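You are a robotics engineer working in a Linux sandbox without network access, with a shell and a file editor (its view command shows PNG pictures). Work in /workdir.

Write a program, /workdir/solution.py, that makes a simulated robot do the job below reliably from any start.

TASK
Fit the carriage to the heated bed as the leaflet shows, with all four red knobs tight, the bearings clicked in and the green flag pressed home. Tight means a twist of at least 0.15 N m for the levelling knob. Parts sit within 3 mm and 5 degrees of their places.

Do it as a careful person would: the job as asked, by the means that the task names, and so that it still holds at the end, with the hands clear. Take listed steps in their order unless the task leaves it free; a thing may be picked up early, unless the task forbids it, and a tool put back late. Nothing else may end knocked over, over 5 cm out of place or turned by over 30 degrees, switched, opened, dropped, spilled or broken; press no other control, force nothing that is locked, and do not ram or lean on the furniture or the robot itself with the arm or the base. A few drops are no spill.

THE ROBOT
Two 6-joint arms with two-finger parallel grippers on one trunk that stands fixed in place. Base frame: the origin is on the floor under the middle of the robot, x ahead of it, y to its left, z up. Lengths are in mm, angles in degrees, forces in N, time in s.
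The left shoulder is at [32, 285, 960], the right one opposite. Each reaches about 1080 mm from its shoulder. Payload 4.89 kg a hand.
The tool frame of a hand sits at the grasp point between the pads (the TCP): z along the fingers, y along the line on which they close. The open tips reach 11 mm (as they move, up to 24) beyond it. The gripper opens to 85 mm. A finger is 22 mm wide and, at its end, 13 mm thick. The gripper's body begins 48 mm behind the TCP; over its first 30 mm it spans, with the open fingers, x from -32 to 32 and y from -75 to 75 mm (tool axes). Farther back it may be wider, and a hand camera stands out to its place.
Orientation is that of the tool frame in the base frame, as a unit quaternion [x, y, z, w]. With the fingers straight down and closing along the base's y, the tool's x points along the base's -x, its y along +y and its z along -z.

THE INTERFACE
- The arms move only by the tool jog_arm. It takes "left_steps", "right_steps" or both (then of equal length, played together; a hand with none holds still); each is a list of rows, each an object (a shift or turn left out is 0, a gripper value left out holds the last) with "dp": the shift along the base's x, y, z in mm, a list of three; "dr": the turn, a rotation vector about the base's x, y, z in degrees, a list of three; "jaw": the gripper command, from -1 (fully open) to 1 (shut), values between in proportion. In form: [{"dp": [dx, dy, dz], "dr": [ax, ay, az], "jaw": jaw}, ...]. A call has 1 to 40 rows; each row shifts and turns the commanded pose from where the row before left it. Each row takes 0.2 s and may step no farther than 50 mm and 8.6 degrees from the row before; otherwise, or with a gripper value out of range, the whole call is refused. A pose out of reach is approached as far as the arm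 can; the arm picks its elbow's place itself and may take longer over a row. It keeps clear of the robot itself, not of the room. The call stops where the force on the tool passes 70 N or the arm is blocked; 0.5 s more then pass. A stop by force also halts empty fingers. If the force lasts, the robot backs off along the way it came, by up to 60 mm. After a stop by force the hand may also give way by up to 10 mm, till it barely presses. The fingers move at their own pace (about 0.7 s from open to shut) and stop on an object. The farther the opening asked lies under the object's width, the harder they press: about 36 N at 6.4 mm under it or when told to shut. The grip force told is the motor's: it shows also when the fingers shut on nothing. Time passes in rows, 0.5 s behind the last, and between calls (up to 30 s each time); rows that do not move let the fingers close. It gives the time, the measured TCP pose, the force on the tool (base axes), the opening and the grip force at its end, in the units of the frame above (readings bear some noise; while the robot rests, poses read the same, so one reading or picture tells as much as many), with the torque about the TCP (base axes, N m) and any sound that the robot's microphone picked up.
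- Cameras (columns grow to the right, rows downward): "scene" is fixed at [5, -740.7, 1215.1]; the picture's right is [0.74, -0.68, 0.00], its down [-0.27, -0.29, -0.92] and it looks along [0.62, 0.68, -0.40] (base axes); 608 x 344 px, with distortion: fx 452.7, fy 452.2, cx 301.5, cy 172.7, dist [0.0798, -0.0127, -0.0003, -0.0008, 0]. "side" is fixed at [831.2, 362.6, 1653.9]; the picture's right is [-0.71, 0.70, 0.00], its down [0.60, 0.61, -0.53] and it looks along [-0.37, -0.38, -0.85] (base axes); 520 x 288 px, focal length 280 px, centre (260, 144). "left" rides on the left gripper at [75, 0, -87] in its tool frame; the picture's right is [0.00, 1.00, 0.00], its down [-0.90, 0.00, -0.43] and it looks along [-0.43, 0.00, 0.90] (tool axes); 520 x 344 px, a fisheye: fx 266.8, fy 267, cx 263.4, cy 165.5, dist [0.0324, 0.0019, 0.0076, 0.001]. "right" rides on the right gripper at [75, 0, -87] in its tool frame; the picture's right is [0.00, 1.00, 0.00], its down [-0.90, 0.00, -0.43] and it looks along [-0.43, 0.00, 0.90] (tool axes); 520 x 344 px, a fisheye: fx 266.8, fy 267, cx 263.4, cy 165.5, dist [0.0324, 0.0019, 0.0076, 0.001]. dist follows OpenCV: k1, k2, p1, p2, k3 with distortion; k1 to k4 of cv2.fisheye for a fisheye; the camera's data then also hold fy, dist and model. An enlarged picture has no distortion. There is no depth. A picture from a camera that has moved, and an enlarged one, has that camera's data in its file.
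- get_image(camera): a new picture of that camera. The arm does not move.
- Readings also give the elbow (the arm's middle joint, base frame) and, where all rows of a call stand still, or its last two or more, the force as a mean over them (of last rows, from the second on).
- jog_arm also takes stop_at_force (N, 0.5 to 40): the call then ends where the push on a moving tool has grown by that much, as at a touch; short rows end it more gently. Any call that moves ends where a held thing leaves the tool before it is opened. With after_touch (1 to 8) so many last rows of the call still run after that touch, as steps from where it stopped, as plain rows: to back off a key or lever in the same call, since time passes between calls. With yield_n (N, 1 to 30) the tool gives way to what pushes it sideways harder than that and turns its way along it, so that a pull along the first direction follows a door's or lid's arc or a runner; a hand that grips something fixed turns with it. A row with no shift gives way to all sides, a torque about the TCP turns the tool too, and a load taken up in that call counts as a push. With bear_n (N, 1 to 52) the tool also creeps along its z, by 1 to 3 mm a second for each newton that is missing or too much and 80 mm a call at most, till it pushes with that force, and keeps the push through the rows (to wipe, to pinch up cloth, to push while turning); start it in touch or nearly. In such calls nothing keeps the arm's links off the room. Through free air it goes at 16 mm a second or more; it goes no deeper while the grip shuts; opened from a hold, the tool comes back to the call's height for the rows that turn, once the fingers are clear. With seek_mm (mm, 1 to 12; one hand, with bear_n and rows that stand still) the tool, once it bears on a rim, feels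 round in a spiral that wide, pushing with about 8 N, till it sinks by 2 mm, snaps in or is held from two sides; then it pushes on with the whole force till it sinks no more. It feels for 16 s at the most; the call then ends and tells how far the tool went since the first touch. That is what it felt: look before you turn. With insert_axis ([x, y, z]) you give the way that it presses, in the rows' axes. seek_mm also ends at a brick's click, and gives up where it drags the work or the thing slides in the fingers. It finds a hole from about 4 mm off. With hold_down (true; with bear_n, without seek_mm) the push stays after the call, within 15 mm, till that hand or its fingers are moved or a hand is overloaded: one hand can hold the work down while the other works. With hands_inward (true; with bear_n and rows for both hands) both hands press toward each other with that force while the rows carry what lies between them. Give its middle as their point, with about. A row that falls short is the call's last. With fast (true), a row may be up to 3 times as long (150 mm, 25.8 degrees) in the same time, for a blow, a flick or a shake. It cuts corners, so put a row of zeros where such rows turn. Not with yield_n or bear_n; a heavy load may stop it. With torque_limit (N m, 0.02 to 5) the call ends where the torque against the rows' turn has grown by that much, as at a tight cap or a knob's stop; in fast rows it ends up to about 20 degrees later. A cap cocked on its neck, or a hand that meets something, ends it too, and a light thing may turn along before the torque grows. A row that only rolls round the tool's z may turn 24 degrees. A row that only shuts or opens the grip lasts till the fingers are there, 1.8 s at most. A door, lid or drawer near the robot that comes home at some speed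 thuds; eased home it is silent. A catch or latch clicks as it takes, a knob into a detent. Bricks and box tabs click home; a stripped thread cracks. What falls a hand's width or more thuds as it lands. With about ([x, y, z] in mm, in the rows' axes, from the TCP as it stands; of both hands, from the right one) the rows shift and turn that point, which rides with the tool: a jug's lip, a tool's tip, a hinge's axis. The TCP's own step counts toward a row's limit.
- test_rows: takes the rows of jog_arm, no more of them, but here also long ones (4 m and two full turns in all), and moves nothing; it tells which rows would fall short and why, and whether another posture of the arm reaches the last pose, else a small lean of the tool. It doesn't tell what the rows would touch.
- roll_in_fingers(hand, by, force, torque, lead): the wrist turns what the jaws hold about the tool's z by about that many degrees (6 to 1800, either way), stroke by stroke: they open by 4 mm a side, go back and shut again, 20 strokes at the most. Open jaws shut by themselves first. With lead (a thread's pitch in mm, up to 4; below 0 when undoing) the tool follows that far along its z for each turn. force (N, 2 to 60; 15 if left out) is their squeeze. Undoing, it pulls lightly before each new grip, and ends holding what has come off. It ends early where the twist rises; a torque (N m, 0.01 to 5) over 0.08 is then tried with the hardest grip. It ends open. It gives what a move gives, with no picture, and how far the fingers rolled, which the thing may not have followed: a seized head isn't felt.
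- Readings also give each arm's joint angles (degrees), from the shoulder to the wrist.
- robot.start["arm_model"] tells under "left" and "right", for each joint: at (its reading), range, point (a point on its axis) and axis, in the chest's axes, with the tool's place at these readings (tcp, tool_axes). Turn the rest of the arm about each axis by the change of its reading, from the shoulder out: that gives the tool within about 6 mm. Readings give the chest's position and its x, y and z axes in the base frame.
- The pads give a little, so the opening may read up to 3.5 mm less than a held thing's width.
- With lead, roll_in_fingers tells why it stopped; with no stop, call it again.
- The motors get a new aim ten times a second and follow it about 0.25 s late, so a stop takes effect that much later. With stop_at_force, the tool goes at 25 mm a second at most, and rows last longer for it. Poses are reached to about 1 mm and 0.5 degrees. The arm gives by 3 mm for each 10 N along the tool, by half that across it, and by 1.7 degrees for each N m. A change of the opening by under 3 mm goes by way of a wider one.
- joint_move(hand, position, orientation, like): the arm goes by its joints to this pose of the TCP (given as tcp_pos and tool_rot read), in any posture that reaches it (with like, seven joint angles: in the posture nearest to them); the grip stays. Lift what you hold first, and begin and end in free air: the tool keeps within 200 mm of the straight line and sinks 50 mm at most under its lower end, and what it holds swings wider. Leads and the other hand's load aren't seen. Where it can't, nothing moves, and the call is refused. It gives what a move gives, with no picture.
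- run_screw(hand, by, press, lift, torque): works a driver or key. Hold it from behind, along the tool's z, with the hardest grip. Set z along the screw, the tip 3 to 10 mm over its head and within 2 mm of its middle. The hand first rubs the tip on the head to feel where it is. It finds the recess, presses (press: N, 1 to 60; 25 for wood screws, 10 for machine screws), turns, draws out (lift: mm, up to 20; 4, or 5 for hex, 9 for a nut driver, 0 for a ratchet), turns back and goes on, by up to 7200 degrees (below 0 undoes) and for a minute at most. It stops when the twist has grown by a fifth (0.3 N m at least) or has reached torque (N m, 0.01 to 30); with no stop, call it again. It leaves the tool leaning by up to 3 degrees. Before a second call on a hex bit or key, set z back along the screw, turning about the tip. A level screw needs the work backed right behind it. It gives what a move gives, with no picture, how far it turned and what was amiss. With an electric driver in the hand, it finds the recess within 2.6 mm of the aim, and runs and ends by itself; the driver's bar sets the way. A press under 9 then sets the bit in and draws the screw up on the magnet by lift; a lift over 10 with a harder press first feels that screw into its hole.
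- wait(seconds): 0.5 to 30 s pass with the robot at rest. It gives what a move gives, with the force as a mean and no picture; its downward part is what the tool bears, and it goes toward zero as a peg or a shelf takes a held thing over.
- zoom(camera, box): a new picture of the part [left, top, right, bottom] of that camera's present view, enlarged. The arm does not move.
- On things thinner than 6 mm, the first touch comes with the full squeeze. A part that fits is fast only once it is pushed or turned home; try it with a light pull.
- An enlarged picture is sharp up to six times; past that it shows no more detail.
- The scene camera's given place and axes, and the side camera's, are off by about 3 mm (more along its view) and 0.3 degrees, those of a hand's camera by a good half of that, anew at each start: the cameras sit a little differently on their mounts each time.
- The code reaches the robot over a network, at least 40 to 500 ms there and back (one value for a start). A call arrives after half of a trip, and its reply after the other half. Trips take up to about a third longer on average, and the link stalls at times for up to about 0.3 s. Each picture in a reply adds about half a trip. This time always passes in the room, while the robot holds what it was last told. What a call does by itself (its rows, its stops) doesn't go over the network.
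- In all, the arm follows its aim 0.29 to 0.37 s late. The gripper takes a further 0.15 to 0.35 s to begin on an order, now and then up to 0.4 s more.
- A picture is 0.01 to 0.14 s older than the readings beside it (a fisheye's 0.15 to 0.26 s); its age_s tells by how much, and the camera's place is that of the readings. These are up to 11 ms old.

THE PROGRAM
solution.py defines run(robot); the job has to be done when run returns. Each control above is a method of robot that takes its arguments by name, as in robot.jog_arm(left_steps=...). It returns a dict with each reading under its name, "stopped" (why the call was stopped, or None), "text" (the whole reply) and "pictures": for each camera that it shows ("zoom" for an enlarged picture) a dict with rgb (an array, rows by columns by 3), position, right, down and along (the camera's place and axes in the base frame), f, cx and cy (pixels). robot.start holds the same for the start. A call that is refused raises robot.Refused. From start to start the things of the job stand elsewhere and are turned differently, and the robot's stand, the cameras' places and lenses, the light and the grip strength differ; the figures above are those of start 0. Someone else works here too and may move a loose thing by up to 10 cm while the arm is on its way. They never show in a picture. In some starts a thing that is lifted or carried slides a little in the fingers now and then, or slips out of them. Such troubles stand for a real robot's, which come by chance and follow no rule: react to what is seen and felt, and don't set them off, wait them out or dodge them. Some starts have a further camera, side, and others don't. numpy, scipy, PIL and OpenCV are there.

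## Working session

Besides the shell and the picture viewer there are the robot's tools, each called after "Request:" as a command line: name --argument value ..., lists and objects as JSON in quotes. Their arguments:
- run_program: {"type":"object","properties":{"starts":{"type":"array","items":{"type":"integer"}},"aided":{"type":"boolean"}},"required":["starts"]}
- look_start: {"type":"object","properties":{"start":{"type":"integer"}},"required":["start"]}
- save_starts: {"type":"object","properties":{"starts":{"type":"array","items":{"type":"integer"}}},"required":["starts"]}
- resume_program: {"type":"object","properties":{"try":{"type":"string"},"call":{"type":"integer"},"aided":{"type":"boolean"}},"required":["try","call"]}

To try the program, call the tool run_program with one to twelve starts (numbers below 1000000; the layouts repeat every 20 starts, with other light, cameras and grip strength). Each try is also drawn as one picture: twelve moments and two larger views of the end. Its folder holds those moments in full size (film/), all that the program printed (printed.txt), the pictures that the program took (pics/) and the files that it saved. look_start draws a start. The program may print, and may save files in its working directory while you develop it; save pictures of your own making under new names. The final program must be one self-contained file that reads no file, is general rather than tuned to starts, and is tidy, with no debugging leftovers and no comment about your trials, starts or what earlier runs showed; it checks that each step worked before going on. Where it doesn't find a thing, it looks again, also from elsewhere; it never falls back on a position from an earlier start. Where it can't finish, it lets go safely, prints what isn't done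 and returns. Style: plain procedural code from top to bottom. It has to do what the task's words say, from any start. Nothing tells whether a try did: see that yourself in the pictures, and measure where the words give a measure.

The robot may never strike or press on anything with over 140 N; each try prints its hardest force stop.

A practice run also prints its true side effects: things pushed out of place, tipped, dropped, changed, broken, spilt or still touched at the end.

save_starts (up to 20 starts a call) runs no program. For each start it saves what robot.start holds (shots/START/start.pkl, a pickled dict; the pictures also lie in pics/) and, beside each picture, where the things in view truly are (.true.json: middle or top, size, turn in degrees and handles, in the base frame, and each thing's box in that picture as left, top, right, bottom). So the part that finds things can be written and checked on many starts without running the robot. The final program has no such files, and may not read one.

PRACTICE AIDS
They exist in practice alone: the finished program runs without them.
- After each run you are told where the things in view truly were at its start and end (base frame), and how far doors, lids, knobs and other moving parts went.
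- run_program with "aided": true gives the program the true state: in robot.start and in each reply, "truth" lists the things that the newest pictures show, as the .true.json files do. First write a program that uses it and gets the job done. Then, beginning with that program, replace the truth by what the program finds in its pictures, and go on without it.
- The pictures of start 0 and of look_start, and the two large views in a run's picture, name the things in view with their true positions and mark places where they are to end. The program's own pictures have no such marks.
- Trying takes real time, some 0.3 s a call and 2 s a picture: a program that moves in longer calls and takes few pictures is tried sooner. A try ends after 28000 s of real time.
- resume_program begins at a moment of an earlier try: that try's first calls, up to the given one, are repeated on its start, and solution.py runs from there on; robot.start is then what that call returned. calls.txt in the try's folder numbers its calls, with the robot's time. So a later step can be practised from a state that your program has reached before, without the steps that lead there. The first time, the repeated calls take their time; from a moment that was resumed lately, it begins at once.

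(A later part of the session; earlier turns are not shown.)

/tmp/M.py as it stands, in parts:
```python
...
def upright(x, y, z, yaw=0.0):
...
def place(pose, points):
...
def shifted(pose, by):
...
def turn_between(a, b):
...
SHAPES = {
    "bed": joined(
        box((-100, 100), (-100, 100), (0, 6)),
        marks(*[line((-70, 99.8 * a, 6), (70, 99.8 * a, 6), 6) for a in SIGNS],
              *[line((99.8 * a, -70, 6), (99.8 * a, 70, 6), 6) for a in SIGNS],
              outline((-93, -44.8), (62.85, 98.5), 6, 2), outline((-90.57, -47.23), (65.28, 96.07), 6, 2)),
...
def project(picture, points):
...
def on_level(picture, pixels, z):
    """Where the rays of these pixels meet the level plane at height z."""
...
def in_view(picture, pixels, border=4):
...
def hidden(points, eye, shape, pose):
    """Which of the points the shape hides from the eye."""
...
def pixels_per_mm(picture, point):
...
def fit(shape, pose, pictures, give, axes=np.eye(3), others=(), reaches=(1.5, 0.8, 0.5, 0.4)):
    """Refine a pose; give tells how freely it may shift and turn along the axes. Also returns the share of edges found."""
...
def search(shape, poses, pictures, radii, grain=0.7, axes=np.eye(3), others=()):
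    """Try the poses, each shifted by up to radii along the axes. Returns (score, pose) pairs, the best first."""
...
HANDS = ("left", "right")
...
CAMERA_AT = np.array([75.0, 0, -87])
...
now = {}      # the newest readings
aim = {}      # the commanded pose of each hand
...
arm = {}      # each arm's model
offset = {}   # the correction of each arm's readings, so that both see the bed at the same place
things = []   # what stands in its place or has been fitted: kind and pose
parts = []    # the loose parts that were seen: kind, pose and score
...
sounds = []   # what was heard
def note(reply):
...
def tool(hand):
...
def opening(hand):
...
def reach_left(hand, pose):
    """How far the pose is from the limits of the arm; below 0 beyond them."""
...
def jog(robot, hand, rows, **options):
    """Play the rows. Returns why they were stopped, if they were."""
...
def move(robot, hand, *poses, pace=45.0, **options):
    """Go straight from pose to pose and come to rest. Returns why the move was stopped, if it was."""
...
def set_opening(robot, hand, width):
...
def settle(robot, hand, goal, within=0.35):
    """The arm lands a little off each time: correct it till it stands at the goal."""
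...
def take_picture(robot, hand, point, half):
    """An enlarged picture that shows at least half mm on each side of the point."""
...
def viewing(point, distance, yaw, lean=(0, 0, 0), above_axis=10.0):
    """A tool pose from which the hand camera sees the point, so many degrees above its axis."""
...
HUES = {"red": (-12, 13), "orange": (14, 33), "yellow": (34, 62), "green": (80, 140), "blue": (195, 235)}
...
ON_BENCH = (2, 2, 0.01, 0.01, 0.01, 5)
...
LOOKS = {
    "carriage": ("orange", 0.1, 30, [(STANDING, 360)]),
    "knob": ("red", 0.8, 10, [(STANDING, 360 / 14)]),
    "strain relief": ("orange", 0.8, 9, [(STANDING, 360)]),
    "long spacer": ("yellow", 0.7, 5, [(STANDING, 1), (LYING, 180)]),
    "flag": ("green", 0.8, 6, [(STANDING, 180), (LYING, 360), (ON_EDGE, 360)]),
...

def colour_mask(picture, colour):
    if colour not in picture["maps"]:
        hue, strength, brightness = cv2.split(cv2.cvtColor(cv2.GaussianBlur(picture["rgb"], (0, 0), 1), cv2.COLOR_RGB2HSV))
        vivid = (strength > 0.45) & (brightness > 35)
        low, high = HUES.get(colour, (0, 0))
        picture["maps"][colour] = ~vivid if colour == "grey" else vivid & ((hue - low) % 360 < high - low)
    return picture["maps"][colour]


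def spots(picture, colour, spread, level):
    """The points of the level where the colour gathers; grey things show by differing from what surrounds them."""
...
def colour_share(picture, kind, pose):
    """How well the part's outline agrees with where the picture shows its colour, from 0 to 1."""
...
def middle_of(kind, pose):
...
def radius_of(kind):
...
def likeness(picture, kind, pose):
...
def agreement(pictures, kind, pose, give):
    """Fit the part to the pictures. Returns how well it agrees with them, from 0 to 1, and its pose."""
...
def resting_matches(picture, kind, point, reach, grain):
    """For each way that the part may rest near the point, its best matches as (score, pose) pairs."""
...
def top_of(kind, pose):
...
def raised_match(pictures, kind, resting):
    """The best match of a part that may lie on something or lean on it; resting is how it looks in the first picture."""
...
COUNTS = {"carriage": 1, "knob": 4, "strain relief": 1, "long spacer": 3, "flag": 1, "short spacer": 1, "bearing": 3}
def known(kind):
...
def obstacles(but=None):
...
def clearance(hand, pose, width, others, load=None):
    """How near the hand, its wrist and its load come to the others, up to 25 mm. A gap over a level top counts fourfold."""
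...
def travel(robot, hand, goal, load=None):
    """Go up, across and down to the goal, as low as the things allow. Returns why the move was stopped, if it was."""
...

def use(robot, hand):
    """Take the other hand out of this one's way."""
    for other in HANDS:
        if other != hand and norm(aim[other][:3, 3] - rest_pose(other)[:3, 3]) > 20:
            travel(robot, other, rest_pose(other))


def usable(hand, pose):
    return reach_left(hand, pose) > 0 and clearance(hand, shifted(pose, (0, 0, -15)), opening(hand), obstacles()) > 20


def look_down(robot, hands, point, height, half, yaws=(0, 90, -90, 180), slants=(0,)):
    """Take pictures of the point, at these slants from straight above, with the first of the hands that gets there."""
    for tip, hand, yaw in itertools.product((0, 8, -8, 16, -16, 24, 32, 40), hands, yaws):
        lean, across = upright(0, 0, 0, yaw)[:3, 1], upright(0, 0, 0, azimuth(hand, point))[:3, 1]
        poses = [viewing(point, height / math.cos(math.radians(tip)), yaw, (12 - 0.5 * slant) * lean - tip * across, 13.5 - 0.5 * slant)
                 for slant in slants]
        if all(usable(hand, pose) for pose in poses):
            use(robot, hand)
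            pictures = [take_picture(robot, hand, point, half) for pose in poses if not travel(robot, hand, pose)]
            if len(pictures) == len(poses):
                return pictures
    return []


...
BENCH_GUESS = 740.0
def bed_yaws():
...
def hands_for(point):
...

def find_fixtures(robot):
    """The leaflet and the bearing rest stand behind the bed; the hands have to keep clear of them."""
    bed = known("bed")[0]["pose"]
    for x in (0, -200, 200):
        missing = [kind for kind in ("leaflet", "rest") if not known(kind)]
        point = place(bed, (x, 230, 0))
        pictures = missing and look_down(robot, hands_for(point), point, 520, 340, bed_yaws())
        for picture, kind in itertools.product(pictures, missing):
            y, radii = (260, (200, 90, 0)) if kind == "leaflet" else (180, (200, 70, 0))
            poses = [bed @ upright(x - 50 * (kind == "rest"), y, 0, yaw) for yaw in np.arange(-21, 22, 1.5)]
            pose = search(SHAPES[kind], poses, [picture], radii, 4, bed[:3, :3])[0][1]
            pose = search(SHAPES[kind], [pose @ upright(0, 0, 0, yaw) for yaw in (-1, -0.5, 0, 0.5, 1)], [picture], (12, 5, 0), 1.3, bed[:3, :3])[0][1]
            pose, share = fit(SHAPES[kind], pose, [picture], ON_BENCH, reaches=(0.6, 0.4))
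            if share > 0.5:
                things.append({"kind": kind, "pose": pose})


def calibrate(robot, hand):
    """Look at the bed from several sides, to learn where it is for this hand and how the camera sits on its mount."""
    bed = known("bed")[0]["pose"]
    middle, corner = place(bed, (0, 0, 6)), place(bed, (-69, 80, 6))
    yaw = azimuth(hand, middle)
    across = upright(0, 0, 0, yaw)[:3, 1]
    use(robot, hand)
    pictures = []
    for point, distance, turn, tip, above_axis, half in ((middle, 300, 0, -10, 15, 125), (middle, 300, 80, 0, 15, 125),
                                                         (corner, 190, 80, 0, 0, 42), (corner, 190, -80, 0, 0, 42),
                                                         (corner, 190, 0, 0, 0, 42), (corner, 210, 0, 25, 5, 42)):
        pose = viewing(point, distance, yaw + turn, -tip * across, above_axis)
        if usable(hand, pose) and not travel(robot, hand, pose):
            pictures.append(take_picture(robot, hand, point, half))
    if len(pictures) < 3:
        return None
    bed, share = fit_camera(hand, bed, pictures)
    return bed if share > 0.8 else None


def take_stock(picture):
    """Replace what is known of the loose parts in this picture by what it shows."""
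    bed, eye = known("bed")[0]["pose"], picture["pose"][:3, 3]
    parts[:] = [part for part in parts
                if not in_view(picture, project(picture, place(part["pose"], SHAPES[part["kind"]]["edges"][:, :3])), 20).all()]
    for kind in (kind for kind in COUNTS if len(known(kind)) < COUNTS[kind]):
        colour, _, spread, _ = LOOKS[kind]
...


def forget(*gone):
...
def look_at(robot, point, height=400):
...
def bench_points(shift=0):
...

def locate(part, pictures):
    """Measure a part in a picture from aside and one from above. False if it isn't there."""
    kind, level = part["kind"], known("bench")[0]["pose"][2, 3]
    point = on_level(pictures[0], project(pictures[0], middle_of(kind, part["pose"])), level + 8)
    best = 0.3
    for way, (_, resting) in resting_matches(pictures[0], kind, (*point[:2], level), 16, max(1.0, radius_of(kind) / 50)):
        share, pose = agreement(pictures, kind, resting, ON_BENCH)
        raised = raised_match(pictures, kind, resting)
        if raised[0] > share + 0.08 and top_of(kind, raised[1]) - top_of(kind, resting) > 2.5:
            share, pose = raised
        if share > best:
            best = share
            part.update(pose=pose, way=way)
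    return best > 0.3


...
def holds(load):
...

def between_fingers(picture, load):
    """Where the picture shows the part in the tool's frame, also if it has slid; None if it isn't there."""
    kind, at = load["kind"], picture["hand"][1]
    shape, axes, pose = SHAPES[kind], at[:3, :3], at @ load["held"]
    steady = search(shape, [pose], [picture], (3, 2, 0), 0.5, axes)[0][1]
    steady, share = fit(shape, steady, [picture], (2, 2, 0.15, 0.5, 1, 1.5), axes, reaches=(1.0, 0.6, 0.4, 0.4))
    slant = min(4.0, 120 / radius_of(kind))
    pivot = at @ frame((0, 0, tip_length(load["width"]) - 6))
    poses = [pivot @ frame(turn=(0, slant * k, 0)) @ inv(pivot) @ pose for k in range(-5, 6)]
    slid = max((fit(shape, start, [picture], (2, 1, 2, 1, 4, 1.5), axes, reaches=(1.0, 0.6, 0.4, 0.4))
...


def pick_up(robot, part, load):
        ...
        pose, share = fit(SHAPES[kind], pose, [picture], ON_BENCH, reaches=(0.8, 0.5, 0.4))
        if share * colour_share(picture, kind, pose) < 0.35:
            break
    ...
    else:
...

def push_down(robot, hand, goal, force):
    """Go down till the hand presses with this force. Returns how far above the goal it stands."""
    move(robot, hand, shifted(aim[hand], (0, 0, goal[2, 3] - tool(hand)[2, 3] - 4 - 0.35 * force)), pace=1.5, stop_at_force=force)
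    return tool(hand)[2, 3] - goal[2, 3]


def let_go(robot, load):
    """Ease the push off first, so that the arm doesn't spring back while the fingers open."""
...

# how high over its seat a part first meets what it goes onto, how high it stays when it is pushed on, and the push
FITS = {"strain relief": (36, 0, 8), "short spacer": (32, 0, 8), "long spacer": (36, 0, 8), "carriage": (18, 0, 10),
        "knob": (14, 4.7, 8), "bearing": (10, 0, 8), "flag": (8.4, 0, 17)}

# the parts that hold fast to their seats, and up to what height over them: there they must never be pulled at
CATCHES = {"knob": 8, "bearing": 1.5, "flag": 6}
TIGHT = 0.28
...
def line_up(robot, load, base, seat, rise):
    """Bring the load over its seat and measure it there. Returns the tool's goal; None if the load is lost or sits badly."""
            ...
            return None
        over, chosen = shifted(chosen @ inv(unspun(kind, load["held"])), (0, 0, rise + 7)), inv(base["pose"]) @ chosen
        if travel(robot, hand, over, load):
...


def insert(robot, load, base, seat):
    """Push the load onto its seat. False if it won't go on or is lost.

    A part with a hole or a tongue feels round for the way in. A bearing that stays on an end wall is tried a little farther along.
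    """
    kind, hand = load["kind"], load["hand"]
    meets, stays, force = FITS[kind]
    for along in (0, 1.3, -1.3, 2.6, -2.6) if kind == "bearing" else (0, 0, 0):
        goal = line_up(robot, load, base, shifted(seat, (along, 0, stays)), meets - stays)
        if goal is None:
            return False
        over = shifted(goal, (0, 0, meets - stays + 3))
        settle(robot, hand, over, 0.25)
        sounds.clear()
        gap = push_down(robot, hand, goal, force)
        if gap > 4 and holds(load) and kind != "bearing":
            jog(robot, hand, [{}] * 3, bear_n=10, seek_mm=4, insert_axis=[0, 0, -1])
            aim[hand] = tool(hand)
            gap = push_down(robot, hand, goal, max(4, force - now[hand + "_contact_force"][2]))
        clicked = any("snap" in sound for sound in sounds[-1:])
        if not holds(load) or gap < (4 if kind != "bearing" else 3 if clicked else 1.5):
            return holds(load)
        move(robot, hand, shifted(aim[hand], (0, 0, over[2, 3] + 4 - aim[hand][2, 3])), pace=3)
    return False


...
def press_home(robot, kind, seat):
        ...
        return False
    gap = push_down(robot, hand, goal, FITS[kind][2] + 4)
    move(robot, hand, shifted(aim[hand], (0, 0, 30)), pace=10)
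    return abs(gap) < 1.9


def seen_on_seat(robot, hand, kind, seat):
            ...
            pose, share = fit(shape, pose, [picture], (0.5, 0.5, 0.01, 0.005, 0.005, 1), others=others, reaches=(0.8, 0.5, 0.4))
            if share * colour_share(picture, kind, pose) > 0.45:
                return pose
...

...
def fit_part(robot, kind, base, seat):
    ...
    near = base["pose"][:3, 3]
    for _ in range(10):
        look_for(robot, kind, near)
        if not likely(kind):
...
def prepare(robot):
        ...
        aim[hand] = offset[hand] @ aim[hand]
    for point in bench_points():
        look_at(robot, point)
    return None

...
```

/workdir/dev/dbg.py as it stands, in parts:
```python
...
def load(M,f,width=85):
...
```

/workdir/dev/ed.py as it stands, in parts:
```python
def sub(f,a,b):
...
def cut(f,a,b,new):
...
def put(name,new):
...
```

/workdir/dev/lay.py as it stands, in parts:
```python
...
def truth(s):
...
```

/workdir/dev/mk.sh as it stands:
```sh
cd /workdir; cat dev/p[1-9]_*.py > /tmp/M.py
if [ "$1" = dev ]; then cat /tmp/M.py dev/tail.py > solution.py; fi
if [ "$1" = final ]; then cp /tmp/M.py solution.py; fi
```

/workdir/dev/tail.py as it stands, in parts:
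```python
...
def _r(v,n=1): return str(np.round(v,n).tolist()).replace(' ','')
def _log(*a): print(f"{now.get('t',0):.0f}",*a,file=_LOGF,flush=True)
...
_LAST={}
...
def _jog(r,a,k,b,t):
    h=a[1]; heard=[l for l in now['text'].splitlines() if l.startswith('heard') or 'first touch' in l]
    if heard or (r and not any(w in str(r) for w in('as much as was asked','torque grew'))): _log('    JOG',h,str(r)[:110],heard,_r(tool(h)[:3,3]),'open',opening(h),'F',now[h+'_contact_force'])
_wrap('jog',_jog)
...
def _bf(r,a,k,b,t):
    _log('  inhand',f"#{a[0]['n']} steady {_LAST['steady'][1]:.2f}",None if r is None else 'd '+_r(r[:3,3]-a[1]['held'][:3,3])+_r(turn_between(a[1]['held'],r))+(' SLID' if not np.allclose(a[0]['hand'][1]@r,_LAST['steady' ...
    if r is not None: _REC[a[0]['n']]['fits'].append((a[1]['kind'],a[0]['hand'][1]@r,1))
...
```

```bash
cd /workdir
PYTHONPATH=dev python3 - <<'E'
from ed import *
put('colour_mask','''
def colour_mask(picture, colour):
    if colour not in picture["maps"]:
        hue, strength, brightness = cv2.split(cv2.cvtColor(cv2.GaussianBlur(picture["rgb"], (0, 0), 1), cv2.COLOR_RGB2HSV))
        vivid = (strength > 0.3) & (brightness > 10) if colour == "green" else (strength > 0.45) & (brightness > 35)
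        low, high = HUES.get(colour, (0, 0))
        picture["maps"][colour] = ~vivid if colour == "grey" else vivid & ((hue - low) % 360 < high - low)
    return picture["maps"][colour]
''')
put('usable','''
def usable(hand, pose):
    return reach_left(hand, pose) > 0 and clearance(hand, shifted(pose, (0, 0, -15)), 85, obstacles()) > 20
''')
put('look_down','''
def look_from(robot, hand, pose, point, half):
    """Take a picture of the point from this pose, with the fingers out of the way. None if the hand doesn't get there."""
    use(robot, hand)
    if travel(robot, hand, pose):
        return None
    if opening(hand) < 80:
        set_opening(robot, hand, 85)
    return take_picture(robot, hand, point, half)


def look_down(robot, hands, point, height, half, yaws=(0, 90, -90, 180), slants=(0,)):
    """Take pictures of the point, at these slants from straight above. The hands lean as little as their reach allows."""
    tips = [np.zeros(3)] + [upright(0, 0, 0, way)[:3, 0] * size for size in range(8, 49, 8) for way in range(0, 360, 45)]
    for tip, hand, yaw in itertools.product(tips, hands, yaws):
        across, distance = upright(0, 0, 0, yaw)[:3, 1], height / math.cos(math.radians(min(30, norm(tip))))
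        poses = [viewing(point, distance, yaw, tip + (12 - 0.5 * slant) * across, 13.5 - 0.5 * slant) for slant in slants]
        if all(usable(hand, pose) for pose in poses):
            pictures = [look_from(robot, hand, pose, point, half) for pose in poses]
            return pictures if None not in pictures else []
    return []
''')
put('find_fixtures','''
def find_fixture(picture, kind, x):
    """The pose of the leaflet or the bearing rest, if the picture shows it near this x of the bed."""
    bed, shape = known("bed")[0]["pose"], SHAPES[kind]
    at, radii = ((x, 260, 0), (200, 90, 0)) if kind == "leaflet" else ((x - 50, 180, 0), (200, 70, 0))
    pose = search(shape, [bed @ upright(*at, yaw) for yaw in np.arange(-21, 22, 1.5)], [picture], radii, 4, bed[:3, :3])[0][1]
    poses = [pose @ upright(0, 0, 0, yaw) for yaw in (-1, -0.5, 0, 0.5, 1)]
    pose = search(shape, poses, [picture], (12, 5, 0), 1.3, bed[:3, :3])[0][1]
    pose, share = fit(shape, pose, [picture], ON_BENCH, reaches=(0.6, 0.4))
    return pose if share > 0.5 else None


def find_fixtures(robot, missing):
    """The leaflet and the bearing rest stand behind the bed; the hands have to keep clear of them."""
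    for x in (0, -200, 200):
        point = place(known("bed")[0]["pose"], (x, 230, 0))
        for picture, kind in itertools.product(missing and look_down(robot, hands_for(point), point, 520, 340, bed_yaws()), missing):
            pose = find_fixture(picture, kind, x)
            if pose is not None:
                things[:] = [thing for thing in things if thing["kind"] != kind] + [{"kind": kind, "pose": pose}]
                missing.remove(kind)
''')
sub(5,'''    use(robot, hand)
    pictures = []
    for point, distance, turn''','''    pictures = []
    for point, distance, turn''')
sub(5,'''        if usable(hand, pose) and not travel(robot, hand, pose):
            pictures.append(take_picture(robot, hand, point, half))
''','''        picture = usable(hand, pose) and look_from(robot, hand, pose, point, half)
        if picture:
            pictures.append(picture)
''')
put('take_stock','''
def ground_under(picture, point):
    """Where a part that shows at this point would rest: on the fitted carriage if that lies behind it, else on the bench."""
    pixel, level = project(picture, point), known("bench")[0]["pose"][2, 3]
    for carriage in known("carriage"):
        if hidden(on_level(picture, [pixel], level), picture["pose"][:3, 3], SHAPES["carriage"], carriage["pose"])[0]:
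            level = carriage["pose"][2, 3] + 4
    return np.r_[on_level(picture, pixel, level + 8)[:2], level]


def is_fitted(picture, kind, point):
    """Whether what the picture shows at this point is a part of this kind that is already in its place."""
    rays = [(project(picture, thing["pose"][:3, 3]) - project(picture, point)) / pixels_per_mm(picture, point) for thing in known(kind)]
    beyond = on_level(picture, [project(picture, point)], BENCH_GUESS - 20)
    return any(norm(ray) < 12 or hidden(beyond, picture["pose"][:3, 3], SHAPES[kind], thing["pose"])[0]
               for ray, thing in zip(rays, known(kind)))


def note_part(picture, kind, point):
    """Match a part of this kind near the point, and note it unless a better match is known there."""
    ground, reach = ground_under(picture, point), 20 if kind in ("bearing", "carriage") else 8
    matches = resting_matches(picture, kind, ground, reach, max(1.5, radius_of(kind) / 35))
    score, pose = max((match for _, match in matches), key=first)
    if score < 0.12 or is_fitted(picture, kind, middle_of(kind, pose)):
        return
    share, pose = agreement([picture], kind, pose, ON_BENCH)
    middle = middle_of(kind, pose)
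    score *= share / max(0.01, likeness(picture, kind, pose))
    score *= 0.4 ** sum(miss == kind and norm(at - middle[:2]) < 12 for miss, at in misses)
    if kind == "bearing" and abs(place(inv(known("bed")[0]["pose"]), middle)[:2]).max() < 100:
        score *= 0.5
    rivals = [part for part in parts
              if part["kind"] == kind and norm(middle_of(kind, part["pose"]) - middle) < max(14, 0.6 * radius_of(kind))]
    if score > max([0.08] + [part["score"] for part in rivals]):
        forget(*rivals)
        parts.append({"kind": kind, "pose": pose, "score": score})


def take_stock(picture):
    """Replace what is known of the loose parts in this picture by what it shows."""
    bed, eye = known("bed")[0]["pose"], picture["pose"][:3, 3]
    forget(*[part for part in parts
             if in_view(picture, project(picture, place(part["pose"], SHAPES[part["kind"]]["edges"][:, :3])), 20).all()])
    for kind in (kind for kind in COUNTS if len(known(kind)) < COUNTS[kind]):
        colour, _, spread, _ = LOOKS[kind]
        points = spots(picture, colour, spread, bed[2, 3] + 8)
        points = points[(abs(place(inv(bed), points)[:, :2] - (-40, 170)) < (440, 350)).all(1)]
        for shape, pose in [picture["hand"]] + [(SHAPES[thing["kind"]], thing["pose"]) for thing in known("leaflet") + known(kind)]:
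            points = points[~hidden(points, eye, shape, pose)]
        for point in points:
            note_part(picture, kind, point)
''')
put('locate','''
def locate(part, pictures):
    """Measure a part in a picture from aside and one from above. False if it isn't there."""
    kind, best = part["kind"], 0.3
    ground = ground_under(pictures[0], middle_of(kind, part["pose"]))
    for way, (_, resting) in resting_matches(pictures[0], kind, ground, 16, max(1.0, radius_of(kind) / 50)):
        share, pose = agreement(pictures, kind, resting, ON_BENCH)
        raised = raised_match(pictures, kind, resting)
        if raised[0] > share + 0.08 and top_of(kind, raised[1]) - top_of(kind, resting) > 2.5:
            share, pose = raised
        if share > best:
            best = share
            part.update(pose=pose, way=way)
    return best > 0.3 and not is_fitted(pictures[1], kind, middle_of(kind, part["pose"]))
''')
put('between_fingers','''
def between_fingers(picture, load):
    """Where the picture shows the part in the tool's frame; None if it has slid or isn't there."""
    shape, at = SHAPES[load["kind"]], picture["hand"][1]
    pose = search(shape, [at @ load["held"]], [picture], (7, 2, 0), 0.5, at[:3, :3])[0][1]
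    pose, share = fit(shape, pose, [picture], (2, 2, 0.15, 0.5, 1, 1.5), at[:3, :3], reaches=(1.0, 0.6, 0.4, 0.4))
    held = inv(at) @ pose
    return held if share > 0.55 and abs(held[0, 3] - load["held"][0, 3]) < 2.8 else None
''')
sub(6,'''        if share * colour_share(picture, kind, pose) < 0.35:''','''        if share < 0.4:''')
sub(7,'''            if share * colour_share(picture, kind, pose) > 0.45:''','''            if share * max(0.75, colour_share(picture, kind, pose)) > 0.48:''')
sub(7,'''    find_fixtures(robot)
''','''    find_fixtures(robot, ["leaflet"])
''')
sub(7,'''    for point in bench_points():
        look_at(robot, point)
    return None''','''    find_fixtures(robot, ["leaflet", "rest"])
    for point in bench_points():
        look_at(robot, point)
    return None''')
sub(7,'for _ in range(10):\n        look_for','for _ in range(15):\n        look_for')
E
sh dev/mk.sh; python3 - <<'E'
import json
t=json.load(open('/workdir/shots/4/pics/'+sorted(__import__('os').listdir('/workdir/shots/4/pics'))[0])) if 0 else None
import os; print(os.listdir('/workdir/shots/4'), os.listdir('/workdir/shots/4/pics') if os.path.isdir('/workdir/shots/4/pics') else '')
E
cat dev/lay.py | head -30
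```

```text
['start.pkl', 'pics'] ['000_scene.png', '000_left.json', '000_left.png', '000_side.true.json', '000_scene.json', '000_scene.true.json', '000_right.true.json', '000_right.png', '000_left.true.json', '000_side.json', '000_right.json', '000_side.png']
import json,glob,pickle,numpy as np,math
def truth(s):
    out=[]
    for f in sorted(glob.glob(f'/workdir/shots/{s}/pics/*.true.json'))+sorted(glob.glob(f'/workdir/runs/009_start{s}/pics/*.true.json')):
        d=json.load(open(f)); d=d['things'] if isinstance(d,dict) else d
        for t in d:
            if not any(o['name']==t['name'] and np.linalg.norm(np.subtract(o['centre'],t['centre']))<6 for o in out): out.append(t)
    return out
if __name__=='__main__':
    for s in range(20):
        T=truth(s); g=lambda n:[t for t in T if n in t['name']]
        b=g('heated bed'); r=g('rest'); l=[t for t in T if 'leaflet' in t['name']]
        line=f'{s} n={len(T)} '
        if b:
            b=b[0]; a=math.radians(b['yaw']); R=np.array([[math.cos(a),-math.sin(a)],[math.sin(a),math.cos(a)]])
            rel=lambda t:(np.round(R.T@(np.array(t['centre'][:2])-b['centre'][:2])).tolist(),t['yaw']-b['yaw'])
            line+=f"bed {b['centre'][:2]} {b['yaw']} rest {[rel(t) for t in r]} leaf {[(t['name'],)+rel(t) for t in l]}"
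        else: line+=f"rest {[(t['centre'],t['yaw']) for t in r]} leaf {[(t['centre'],t['yaw']) for t in l]}"
        print(line, [(t['name'][-7:],t['tilt'],t['foot_top_z']) for t in T if t['tilt'] or t['foot_top_z'][0]>741])
    print({t['name'] for s in range(20) for t in truth(s)})
```

```bash
cd /workdir; PYTHONPATH=dev python3 - <<'E'
from ed import *
put('is_fitted','''
def is_fitted(picture, kind, pose):
    """Whether what the picture shows at this pose is a part of this kind that is already in its place."""
    beyond = on_level(picture, [project(picture, middle_of(kind, pose))], BENCH_GUESS - 20)
    return any(hidden(beyond, picture["pose"][:3, 3], SHAPES[kind], thing["pose"])[0] for thing in known(kind))
''')
sub(5,'is_fitted(picture, kind, middle_of(kind, pose)):\n        return\n','is_fitted(picture, kind, pose):\n        return\n')
sub(5,'not is_fitted(pictures[1], kind, middle_of(kind, part["pose"]))','not any(is_fitted(picture, kind, part["pose"]) for picture in pictures)')
cut(7,'# how high over its seat a part first','# the parts that hold fast','''# how high over its seat a part first meets what it goes onto, how high it stays when it is pushed on,
# how much higher than that it may seem to stay, and the push
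FITS = {"strain relief": (36, 0, 4, 8), "short spacer": (32, 0, 4, 8), "long spacer": (36, 0, 4, 8), "carriage": (18, 0, 4, 10),
        "knob": (14, 4.7, 6.3, 8), "bearing": (5.5, 0, 1.5, 5), "flag": (8.4, 0, 6.3, 17)}

''')
sub(7,'(0, 0, rise + 7)','(0, 0, rise + 10)')
put('insert','''
def insert(robot, load, base, seat):
    """Push the load onto its seat, feeling round for the way in if it stays on top. False if it won't go on or is lost.

    A bearing that stays on an end wall of its cradle is tried a little farther along.
    """
    kind, hand = load["kind"], load["hand"]
    meets, stays, slack, force = FITS[kind]
    for along in (0, 1.3, -1.3, 2.6, -2.6) if kind == "bearing" else (0, 0, 0):
        goal = line_up(robot, load, base, shifted(seat, (along, 0, stays)), meets - stays)
        if goal is None:
            return False
        over = shifted(goal, (0, 0, meets - stays + 2.5))
        settle(robot, hand, over, 0.25)
        sounds.clear()
        gap = push_down(robot, hand, goal, force)
        if gap > slack and holds(load) and not clicked():
            jog(robot, hand, [{}] * 3, bear_n=min(10, force + 3), seek_mm=3 if kind == "bearing" else 4, insert_axis=[0, 0, -1])
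            aim[hand] = tool(hand)
            gap = push_down(robot, hand, goal, max(3, force - now[hand + "_contact_force"][2]))
        if gap < slack or clicked() or not holds(load):
            return holds(load)
        move(robot, hand, shifted(aim[hand], (0, 0, over[2, 3] + 4 - aim[hand][2, 3])), pace=3)
    return False
''')
sub(7,'def insert(','''def clicked():
    return any("snap" in sound for sound in sounds[-1:])


def insert(''')
sub(7,'FITS[kind][2] + 4)','max(12, FITS[kind][3] + 4))')
sub(7,'return abs(gap) < 1.9','return -2.5 < gap < 1.5')
put('push_down','''
def push_down(robot, hand, goal, force):
    """Go down till the hand presses with this force. Returns how far above the goal it stands."""
    depth = tool(hand)[2, 3] - goal[2, 3] + 4 + 0.35 * force
    move(robot, hand, shifted(aim[hand], (0, 0, -depth)), pace=np.clip(force / 6, 0.8, 1.5), stop_at_force=force)
    return tool(hand)[2, 3] - goal[2, 3]
''')
E
sed -i "s/    if caller=='between_fingers'.*/    if caller=='between_fingers': _LAST['steady']=r/; s/+(' SLID' if not np.allclose(a\[0\]\['hand'\]\[1\]@r,_LAST\['steady'\]\[0\]) else '')//" dev/tail.py
python3 - <<'E'
s=open('/workdir/dev/tail.py').read()
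s=s.replace("""None if r is None else 'd '+_r(r[:3,3]-a[1]['held'][:3,3])+_r(turn_between(a[1]['held'],r)))""","""('SLID' if r is None else '')+' d '+_r((h:=inv(a[0]['hand'][1])@_LAST['steady'][0])[:3,3]-a[1]['held'][:3,3])+_r(turn_between(a[1]['held'],h)))""")
s=s.replace("""_log('    JOG',h,str(r)[:110],heard,""","""_log('    JOG',h,str(r)[30:150] if 'as much as was asked' not in str(r) else 'touch',heard,""")
open('/workdir/dev/tail.py','w').write(s)
E
grep -n "inhand" dev/tail.py; sh dev/mk.sh dev
cat > /tmp/reach_all.py <<'E'
import sys,time,pickle; sys.path[:0]=['/tmp','/workdir/dev']
import M,lay
from M import *
NAME={'bed carriage':'carriage','levelling knob':'knob','end stop flag':'flag','linear bearing':'bearing'}
got=[]
M.look_from=lambda robot,hand,pose,point,half:got.append((hand,pose,point)) or {'x':1}
for s in range(20):
    st=pickle.load(open(f'/workdir/shots/{s}/start.pkl','rb')); note(st)
    for h in HANDS: offset[h]=np.eye(4); arm[h]=st['arm_model'][h]; aim[h]=tool(h)
    T=lay.truth(s); things.clear(); parts.clear()
    b=[t for t in T if 'heated bed' in t['name']]
    if not b: print(s,'no bed'); continue
    bed=upright(*b[0]['centre'][:2],740,b[0]['yaw'])
    if s==0: print(b[0],[t for t in T if 'leaflet' in t['name'] or 'rest' in t['name']])
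    bed=upright(*b[0]['centre'][:2],740,-90)
    things.extend({'kind':k,'pose':bed} for k in('bench','next workplace','bed'))
    out=f'{s}: '
    for t in T:
        k=NAME.get(t['name'],t['name'])
        if k not in COUNTS: continue
        p=np.array(t['centre'],float); size=radius_of(k); got.clear(); t0=time.time()
        r=look_down(None,hands_for(p),p,160+1.2*size,0,bed_yaws(),(0,30))
        ang=[round(math.degrees(math.acos((d:=place(q,CAMERA_AT)-p)[2]/norm(d)))) for h,q,_ in got]
        if not r or ang!=[0,30]: out+=f' {k}{p[:2].round()} {got[0][0] if got else None} {ang} {time.time()-t0:.1f}s'
    print(out)
E
timeout 550 python3 -u /tmp/reach_all.py
```

```text
34:    _log('  inhand',f"#{a[0]['n']} steady {_LAST['steady'][1]:.2f}",('SLID' if r is None else '')+' d '+_r((h:=inv(a[0]['hand'][1])@_LAST['steady'][0])[:3,3]-a[1]['held'][:3,3])+_r(turn_between(a[1]['held'],h)))
{'name': 'heated bed', 'centre': [445.0, 20.0, 761.0], 'size': [200.0, 200.0, 42.0], 'yaw': -90.0, 'tilt': 0, 'foot_top_z': [740.0, 782.0], 'box': [37, -42, 221, 130]} [{'name': 'bearing rest', 'centre': [620.0, 125.0, 749.0], 'size': [290.0, 44.0, 18.0], 'yaw': -90.0, 'tilt': 0, 'foot_top_z': [740.0, 758.0], 'box': [123, 157, 325, 186]}]
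0:  bearing[688. 282.] left [8, 31] 0.0s
1 no bed
2 no bed
3 no bed
4 no bed
5 no bed
6: 
7: 
8:  bearing[944. 125.] left [8, 25] 0.1s
9 no bed
10:  bearing[709. 291.] left [8, 31] 0.0s
11 no bed
12: 
13 no bed
14 no bed
15 no bed
16 no bed
17: 
18 no bed
19 no bed
```

```bash
cd /workdir; sed -i "s/    if not b: print(s,'no bed'); continue/    b=b or [{'centre':[445,20,0],'yaw':-90}]/" /tmp/reach_all.py; timeout 550 python3 -u /tmp/reach_all.py | tail -20
```

```text
0:  bearing[688. 282.] left [8, 31] 0.0s
1: 
2:  long spacer[ 275. -231.] right [8, 25] 0.0s bearing[600. 388.] left [8, 31] 0.1s
3:  long spacer[ 282. -337.] right [8, 31] 0.0s knob[ 252. -213.] right [8, 36] 0.0s
4:  long spacer[ 232. -329.] right [16, 34] 0.1s long spacer[ 224. -370.] right [16, 34] 0.1s knob[ 253. -232.] right [8, 22] 0.1s
5:  short spacer[ 213. -224.] right [8, 25] 0.1s knob[ 291. -308.] right [8, 36] 0.0s
6: 
7: 
8:  bearing[944. 125.] left [8, 25] 0.1s
9: 
10:  bearing[709. 291.] left [8, 31] 0.0s
11: 
12: 
13:  bearing[632. 391.] left [24, 38] 0.2s
14: 
15:  short spacer[ 251. -261.] right [8, 31] 0.0s
16:  knob[ 292. -297.] right [8, 36] 0.0s
17: 
18: 
19:  knob[ 288. -347.] right [8, 25] 0.0s
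```

Request:
run_program --starts '[100,103,104,107,101,102]'

```text
start 100: the program ran to its end; ended at 5439 s after 2263 calls; force stops 0; side effects: none; picture: runs/021_start100/film.png
truly, at the start (base frame, mm): strain relief middle [566.0, 245.0, 748.0], turned -90.0 degrees; short spacer middle [669.0, -127.0, 747.0], turned -117.0 degrees; long spacer middle [332.0, -199.0, 749.0], turned 62.0 degrees; long spacer middle [422.0, -113.0, 749.0], turned 120.0 degrees; long spacer middle [476.0, -297.0, 749.0], turned 11.0 degrees; bed carriage middle [435.0, 269.0, 751.0], turned 175.0 degrees; linear bearing middle [688.0, 281.0, 747.0], turned -78.0 degrees; linear bearing middle [613.0, -110.0, 747.0], turned 106.0 degrees; linear bearing middle [671.0, -15.0, 747.0], turned -84.0 degrees; levelling knob middle [383.0, -188.0, 745.0], turned 18.0 degrees; levelling knob middle [402.0, -267.0, 745.0], turned 31.0 degrees; levelling knob middle [491.0, -191.0, 745.0], turned 167.0 degrees; levelling knob middle [598.0, -298.0, 745.0], turned -42.0 degrees; end stop flag middle [624.0, 83.0, 766.0], turned -165.0 degrees; bearing rest middle [620.0, 125.0, 749.0], turned -90.0 degrees; double gear middle [440.0, 450.0, 749.0], turned 3.0 degrees
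truly, at the end (base frame, mm): strain relief middle [524.0, 89.0, 754.0], turned -90.0 degrees; short spacer middle [524.0, 99.0, 757.0], turned -18.0 degrees; long spacer middle [368.0, -58.0, 755.0], turned 144.0 degrees; long spacer middle [523.0, -58.0, 755.0], turned 164.0 degrees; long spacer middle [367.0, 98.0, 755.0], turned 51.0 degrees; bed carriage middle [445.0, 21.0, 775.0], turned -90.0 degrees; linear bearing middle [688.0, 281.0, 747.0], turned -78.0 degrees; linear bearing middle [613.0, -110.0, 747.0], turned 106.0 degrees; linear bearing middle [671.0, -15.0, 747.0], turned -84.0 degrees; levelling knob middle [368.0, -58.0, 773.0], turned -167.0 degrees; levelling knob middle [524.0, -58.0, 773.0], turned -29.0 degrees; levelling knob middle [524.0, 98.0, 773.0], turned 104.0 degrees; levelling knob middle [368.0, 98.0, 773.0], turned -94.0 degrees; end stop flag middle [624.0, 83.0, 766.0], turned -165.0 degrees; double gear middle [375.0, 530.0, 749.0], turned -59.0 degrees; gear train base middle [410.0, 730.0, 779.0], turned -90.0 degrees
Not done: the knob could not be fitted. Still to be fitted: knob, bearing, bearing, bearing, flag.

start 103: the program ran to its end; ended at 1730 s after 863 calls; force stops 0; side effects: none; picture: runs/021_start103/film.png
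truly, at the start (base frame, mm): strain relief middle [558.0, -140.0, 748.0], turned -177.0 degrees; short spacer middle [492.0, -155.0, 747.0], turned 6.0 degrees; long spacer middle [282.0, -337.0, 749.0], turned 69.0 degrees; long spacer middle [413.0, -366.0, 749.0], turned -167.0 degrees; long spacer middle [533.0, -218.0, 749.0], turned -29.0 degrees; bed carriage middle [325.0, 197.0, 751.0], turned -98.0 degrees; linear bearing middle [475.0, 15.0, 747.0], turned 105.0 degrees; linear bearing middle [585.0, 146.0, 747.0], turned 21.0 degrees; linear bearing middle [407.0, -242.0, 747.0], turned 83.0 degrees; levelling knob middle [252.0, -213.0, 745.0], turned -100.0 degrees; levelling knob middle [318.0, -180.0, 745.0], turned -96.0 degrees; levelling knob middle [527.0, -320.0, 745.0], turned 64.0 degrees; levelling knob middle [433.0, -314.0, 745.0], turned 23.0 degrees; end stop flag middle [598.0, 199.0, 758.0], turned -105.0 degrees; bed leaflet middle [705.0, -138.0, 873.0], turned -92.0 degrees; bearing rest middle [520.0, 75.0, 749.0], turned -90.0 degrees
truly, at the end (base frame, mm): strain relief middle [423.0, 40.0, 754.0], turned -90.0 degrees; short spacer middle [422.0, 49.0, 757.0], turned 95.0 degrees; long spacer middle [267.0, -108.0, 755.0], turned 93.0 degrees; long spacer middle [266.0, 48.0, 755.0], turned 129.0 degrees; long spacer middle [423.0, -107.0, 755.0], turned -39.0 degrees; bed carriage middle [344.0, -29.0, 775.0], turned -90.0 degrees; linear bearing middle [378.0, -61.0, 778.0], turned 90.0 degrees; linear bearing middle [378.0, 3.0, 777.0], turned -90.0 degrees; linear bearing middle [310.0, -29.0, 778.0], turned -91.0 degrees; levelling knob middle [266.0, -107.0, 773.0], turned -167.0 degrees; levelling knob middle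 [422.0, 49.0, 773.0], turned -126.0 degrees; levelling knob middle [266.0, 49.0, 773.0], turned 49.0 degrees; levelling knob middle [422.0, -107.0, 773.0], turned 141.0 degrees; end stop flag middle [322.0, 21.0, 787.0], turned 90.0 degrees; bridge pillar middle [438.0, 630.0, 764.0], turned 90.0 degrees; bridge pillar middle [438.0, 590.0, 764.0], turned 90.0 degrees
All parts are fitted.

start 104: the program ran to its end; ended at 1846 s after 826 calls; force stops 0; side effects: none; picture: runs/021_start104/film.png
truly, at the start (base frame, mm): strain relief middle [506.0, -115.0, 748.0], turned 11.0 degrees; short spacer middle [427.0, -254.0, 747.0], turned 150.0 degrees; long spacer middle [232.0, -329.0, 749.0], turned 45.0 degrees; long spacer middle [439.0, -180.0, 749.0], turned -148.0 degrees; long spacer middle [224.0, -370.0, 749.0], turned 69.0 degrees; bed carriage middle [351.0, 228.0, 751.0], turned 20.0 degrees; linear bearing middle [656.0, 208.0, 747.0], turned 142.0 degrees; linear bearing middle [472.0, 71.0, 747.0], turned 86.0 degrees; linear bearing middle [456.0, -21.0, 747.0], turned -80.0 degrees; levelling knob middle [253.0, -232.0, 745.0], turned -1.0 degrees; levelling knob middle [503.0, -183.0, 745.0], turned -107.0 degrees; levelling knob middle [342.0, -253.0, 745.0], turned -74.0 degrees; levelling knob middle [324.0, -336.0, 745.0], turned 44.0 degrees; end stop flag middle [550.0, -251.0, 758.0], turned 67.0 degrees; bed leaflet middle [711.0, -137.0, 873.0], turned -101.0 degrees; bearing rest middle [534.0, 87.0, 749.0], turned -89.0 degrees
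truly, at the end (base frame, mm): strain relief middle [424.0, 39.0, 754.0], turned -90.0 degrees; short spacer middle [423.0, 48.0, 757.0], turned -105.0 degrees; long spacer middle [268.0, -108.0, 755.0], turned 32.0 degrees; long spacer middle [423.0, -108.0, 755.0], turned -90.0 degrees; long spacer middle [267.0, 48.0, 755.0], turned 124.0 degrees; bed carriage middle [345.0, -30.0, 775.0], turned -90.0 degrees; linear bearing middle [311.0, -30.0, 778.0], turned -90.0 degrees; linear bearing middle [379.0, 2.0, 777.0], turned 91.0 degrees; linear bearing middle [380.0, -62.0, 778.0], turned -90.0 degrees; levelling knob middle [267.0, -108.0, 773.0], turned -38.0 degrees; levelling knob middle [422.0, 48.0, 773.0], turned -149.0 degrees; levelling knob middle [423.0, -108.0, 773.0], turned -80.0 degrees; levelling knob middle [266.0, 48.0, 773.0], turned -14.0 degrees; end stop flag middle [324.0, 20.0, 787.0], turned 90.0 degrees; bridge pillar middle [438.0, 630.0, 764.0], turned 90.0 degrees; bridge pillar middle [438.0, 590.0, 764.0], turned 90.0 degrees
All parts are fitted.

start 107: the program ran to its end; ended at 1648 s after 805 calls; force stops 0; side effects: none; picture: runs/021_start107/film.png
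truly, at the start (base frame, mm): strain relief middle [672.0, -218.0, 748.0], turned 7.0 degrees; short spacer middle [479.0, -228.0, 747.0], turned -123.0 degrees; long spacer middle [488.0, -66.0, 749.0], turned -11.0 degrees; long spacer middle [517.0, -132.0, 749.0], turned 93.0 degrees; long spacer middle [582.0, -49.0, 749.0], turned 69.0 degrees; bed carriage middle [424.0, 328.0, 751.0], turned 45.0 degrees; linear bearing middle [666.0, 260.0, 747.0], turned 125.0 degrees; linear bearing middle [584.0, 270.0, 747.0], turned 107.0 degrees; linear bearing middle [579.0, 159.0, 750.0], turned 140.0 degrees; levelling knob middle [458.0, -132.0, 745.0], turned -45.0 degrees; levelling knob middle [355.0, -192.0, 745.0], turned 139.0 degrees; levelling knob middle [672.0, -162.0, 745.0], turned -108.0 degrees; levelling knob middle [655.0, -12.0, 745.0], turned -91.0 degrees; end stop flag middle [632.0, 163.0, 764.0], turned -172.0 degrees; bearing rest middle [620.0, 175.0, 749.0], turned -90.0 degrees; bed leaflet middle [834.0, 119.0, 873.0], turned -85.0 degrees
truly, at the end (base frame, mm): strain relief middle [524.0, 140.0, 754.0], turned -90.0 degrees; short spacer middle [523.0, 149.0, 757.0], turned -18.0 degrees; long spacer middle [522.0, -7.0, 755.0], turned 20.0 degrees; long spacer middle [366.0, 148.0, 755.0], turned 37.0 degrees; long spacer middle [366.0, -8.0, 755.0], turned 4.0 degrees; bed carriage middle [444.0, 70.0, 775.0], turned -90.0 degrees; linear bearing middle [410.0, 70.0, 778.0], turned 90.0 degrees; linear bearing middle [478.0, 102.0, 777.0], turned 90.0 degrees; linear bearing middle [478.0, 38.0, 778.0], turned 89.0 degrees; levelling knob middle [523.0, 149.0, 773.0], turned -60.0 degrees; levelling knob middle [523.0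, -7.0, 773.0], turned -44.0 degrees; levelling knob middle [367.0, 149.0, 773.0], turned 10.0 degrees; levelling knob middle [367.0, -7.0, 773.0], turned 178.0 degrees; end stop flag middle [422.0, 120.0, 787.0], turned 90.0 degrees; double gear middle [375.0, 580.0, 749.0], turned -59.0 degrees; gear spacer middle [355.0, 505.0, 753.0], turned 90.0 degrees
All parts are fitted.

start 101: the program ran to its end; ended at 1857 s after 840 calls; force stops 0; side effects: none; picture: runs/021_start101/film.png
truly, at the start (base frame, mm): strain relief middle [559.0, -299.0, 748.0], turned -60.0 degrees; short spacer middle [334.0, -208.0, 747.0], turned 41.0 degrees; long spacer middle [723.0, -333.0, 749.0], turned 64.0 degrees; long spacer middle [363.0, -246.0, 749.0], turned 92.0 degrees; long spacer middle [681.0, 22.0, 749.0], turned -178.0 degrees; bed carriage middle [436.0, 226.0, 751.0], turned -89.0 degrees; linear bearing middle [763.0, 179.0, 747.0], turned 52.0 degrees; linear bearing middle [670.0, 242.0, 747.0], turned -83.0 degrees; linear bearing middle [566.0, 147.0, 747.0], turned -10.0 degrees; levelling knob middle [487.0, -231.0, 745.0], turned 77.0 degrees; levelling knob middle [629.0, -253.0, 745.0], turned 67.0 degrees; levelling knob middle [351.0, -308.0, 745.0], turned 2.0 degrees; levelling knob middle [391.0, -182.0, 745.0], turned 155.0 degrees; end stop flag middle [588.0, -132.0, 758.0], turned -166.0 degrees; bearing rest middle [620.0, 75.0, 749.0], turned -90.0 degrees; bed leaflet middle [809.0, -94.0, 873.0], turned -89.0 degrees
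truly, at the end (base frame, mm): strain relief middle [524.0, 39.0, 754.0], turned -90.0 degrees; short spacer middle [523.0, 48.0, 757.0], turned 128.0 degrees; long spacer middle [366.0, 48.0, 755.0], turned 50.0 degrees; long spacer middle [523.0, -108.0, 755.0], turned 31.0 degrees; long spacer middle [366.0, -108.0, 755.0], turned 154.0 degrees; bed carriage middle [445.0, -30.0, 775.0], turned -90.0 degrees; linear bearing middle [411.0, -30.0, 778.0], turned 90.0 degrees; linear bearing middle [479.0, 2.0, 777.0], turned -91.0 degrees; linear bearing middle [479.0, -62.0, 778.0], turned -90.0 degrees; levelling knob middle [367.0, -108.0, 773.0], turned 73.0 degrees; levelling knob middle [523.0, -108.0, 773.0], turned 38.0 degrees; levelling knob middle [367.0, 48.0, 773.0], turned 23.0 degrees; levelling knob middle [523.0, 48.0, 773.0], turned 128.0 degrees; end stop flag middle [423.0, 21.0, 787.0], turned -90.0 degrees; gear train base middle [410.0, 680.0, 779.0], turned -90.0 degrees; double gear middle [375.0, 480.0, 749.0], turned -59.0 degrees
All parts are fitted.

start 102: the program ran to its end; ended at 1685 s after 831 calls; force stops 0; side effects: none; picture: runs/021_start102/film.png
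truly, at the start (base frame, mm): strain relief middle [711.0, -160.0, 748.0], turned -174.0 degrees; short spacer middle [542.0, 3.0, 747.0], turned -31.0 degrees; long spacer middle [275.0, -231.0, 749.0], turned -117.0 degrees; long spacer middle [428.0, -77.0, 749.0], turned -115.0 degrees; long spacer middle [285.0, -137.0, 749.0], turned 2.0 degrees; bed carriage middle [394.0, 331.0, 751.0], turned 179.0 degrees; linear bearing middle [629.0, -92.0, 747.0], turned 143.0 degrees; linear bearing middle [600.0, 388.0, 747.0], turned -25.0 degrees; linear bearing middle [470.0, -131.0, 747.0], turned -104.0 degrees; levelling knob middle [551.0, -52.0, 745.0], turned -172.0 degrees; levelling knob middle [338.0, -111.0, 745.0], turned -115.0 degrees; levelling knob middle [559.0, -141.0, 745.0], turned -106.0 degrees; levelling knob middle [424.0, -234.0, 745.0], turned -36.0 degrees; end stop flag middle [626.0, 289.0, 758.0], turned -109.0 degrees; bed leaflet middle [755.0, 179.0, 873.0], turned -91.0 degrees; bearing rest middle [570.0, 175.0, 749.0], turned -90.0 degrees
truly, at the end (base frame, mm): strain relief middle [474.0, 139.0, 754.0], turned -91.0 degrees; short spacer middle [472.0, 148.0, 757.0], turned -28.0 degrees; long spacer middle [316.0, 148.0, 755.0], turned -113.0 degrees; long spacer middle [473.0, -8.0, 755.0], turned -57.0 degrees; long spacer middle [317.0, -9.0, 755.0], turned 9.0 degrees; bed carriage middle [394.0, 69.0, 775.0], turned -90.0 degrees; linear bearing middle [428.0, 101.0, 777.0], turned 90.0 degrees; linear bearing middle [360.0, 69.0, 778.0], turned -90.0 degrees; linear bearing middle [428.0, 37.0, 778.0], turned -90.0 degrees; levelling knob middle [317.0, -8.0, 773.0], turned 84.0 degrees; levelling knob middle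 [473.0, 148.0, 773.0], turned -131.0 degrees; levelling knob middle [473.0, -8.0, 773.0], turned -131.0 degrees; levelling knob middle [317.0, 148.0, 773.0], turned -26.0 degrees; end stop flag middle [373.0, 119.0, 787.0], turned -90.0 degrees; double gear middle [325.0, 580.0, 749.0], turned -59.0 degrees; gear spacer middle [305.0, 505.0, 753.0], turned 90.0 degrees
All parts are fitted.
```

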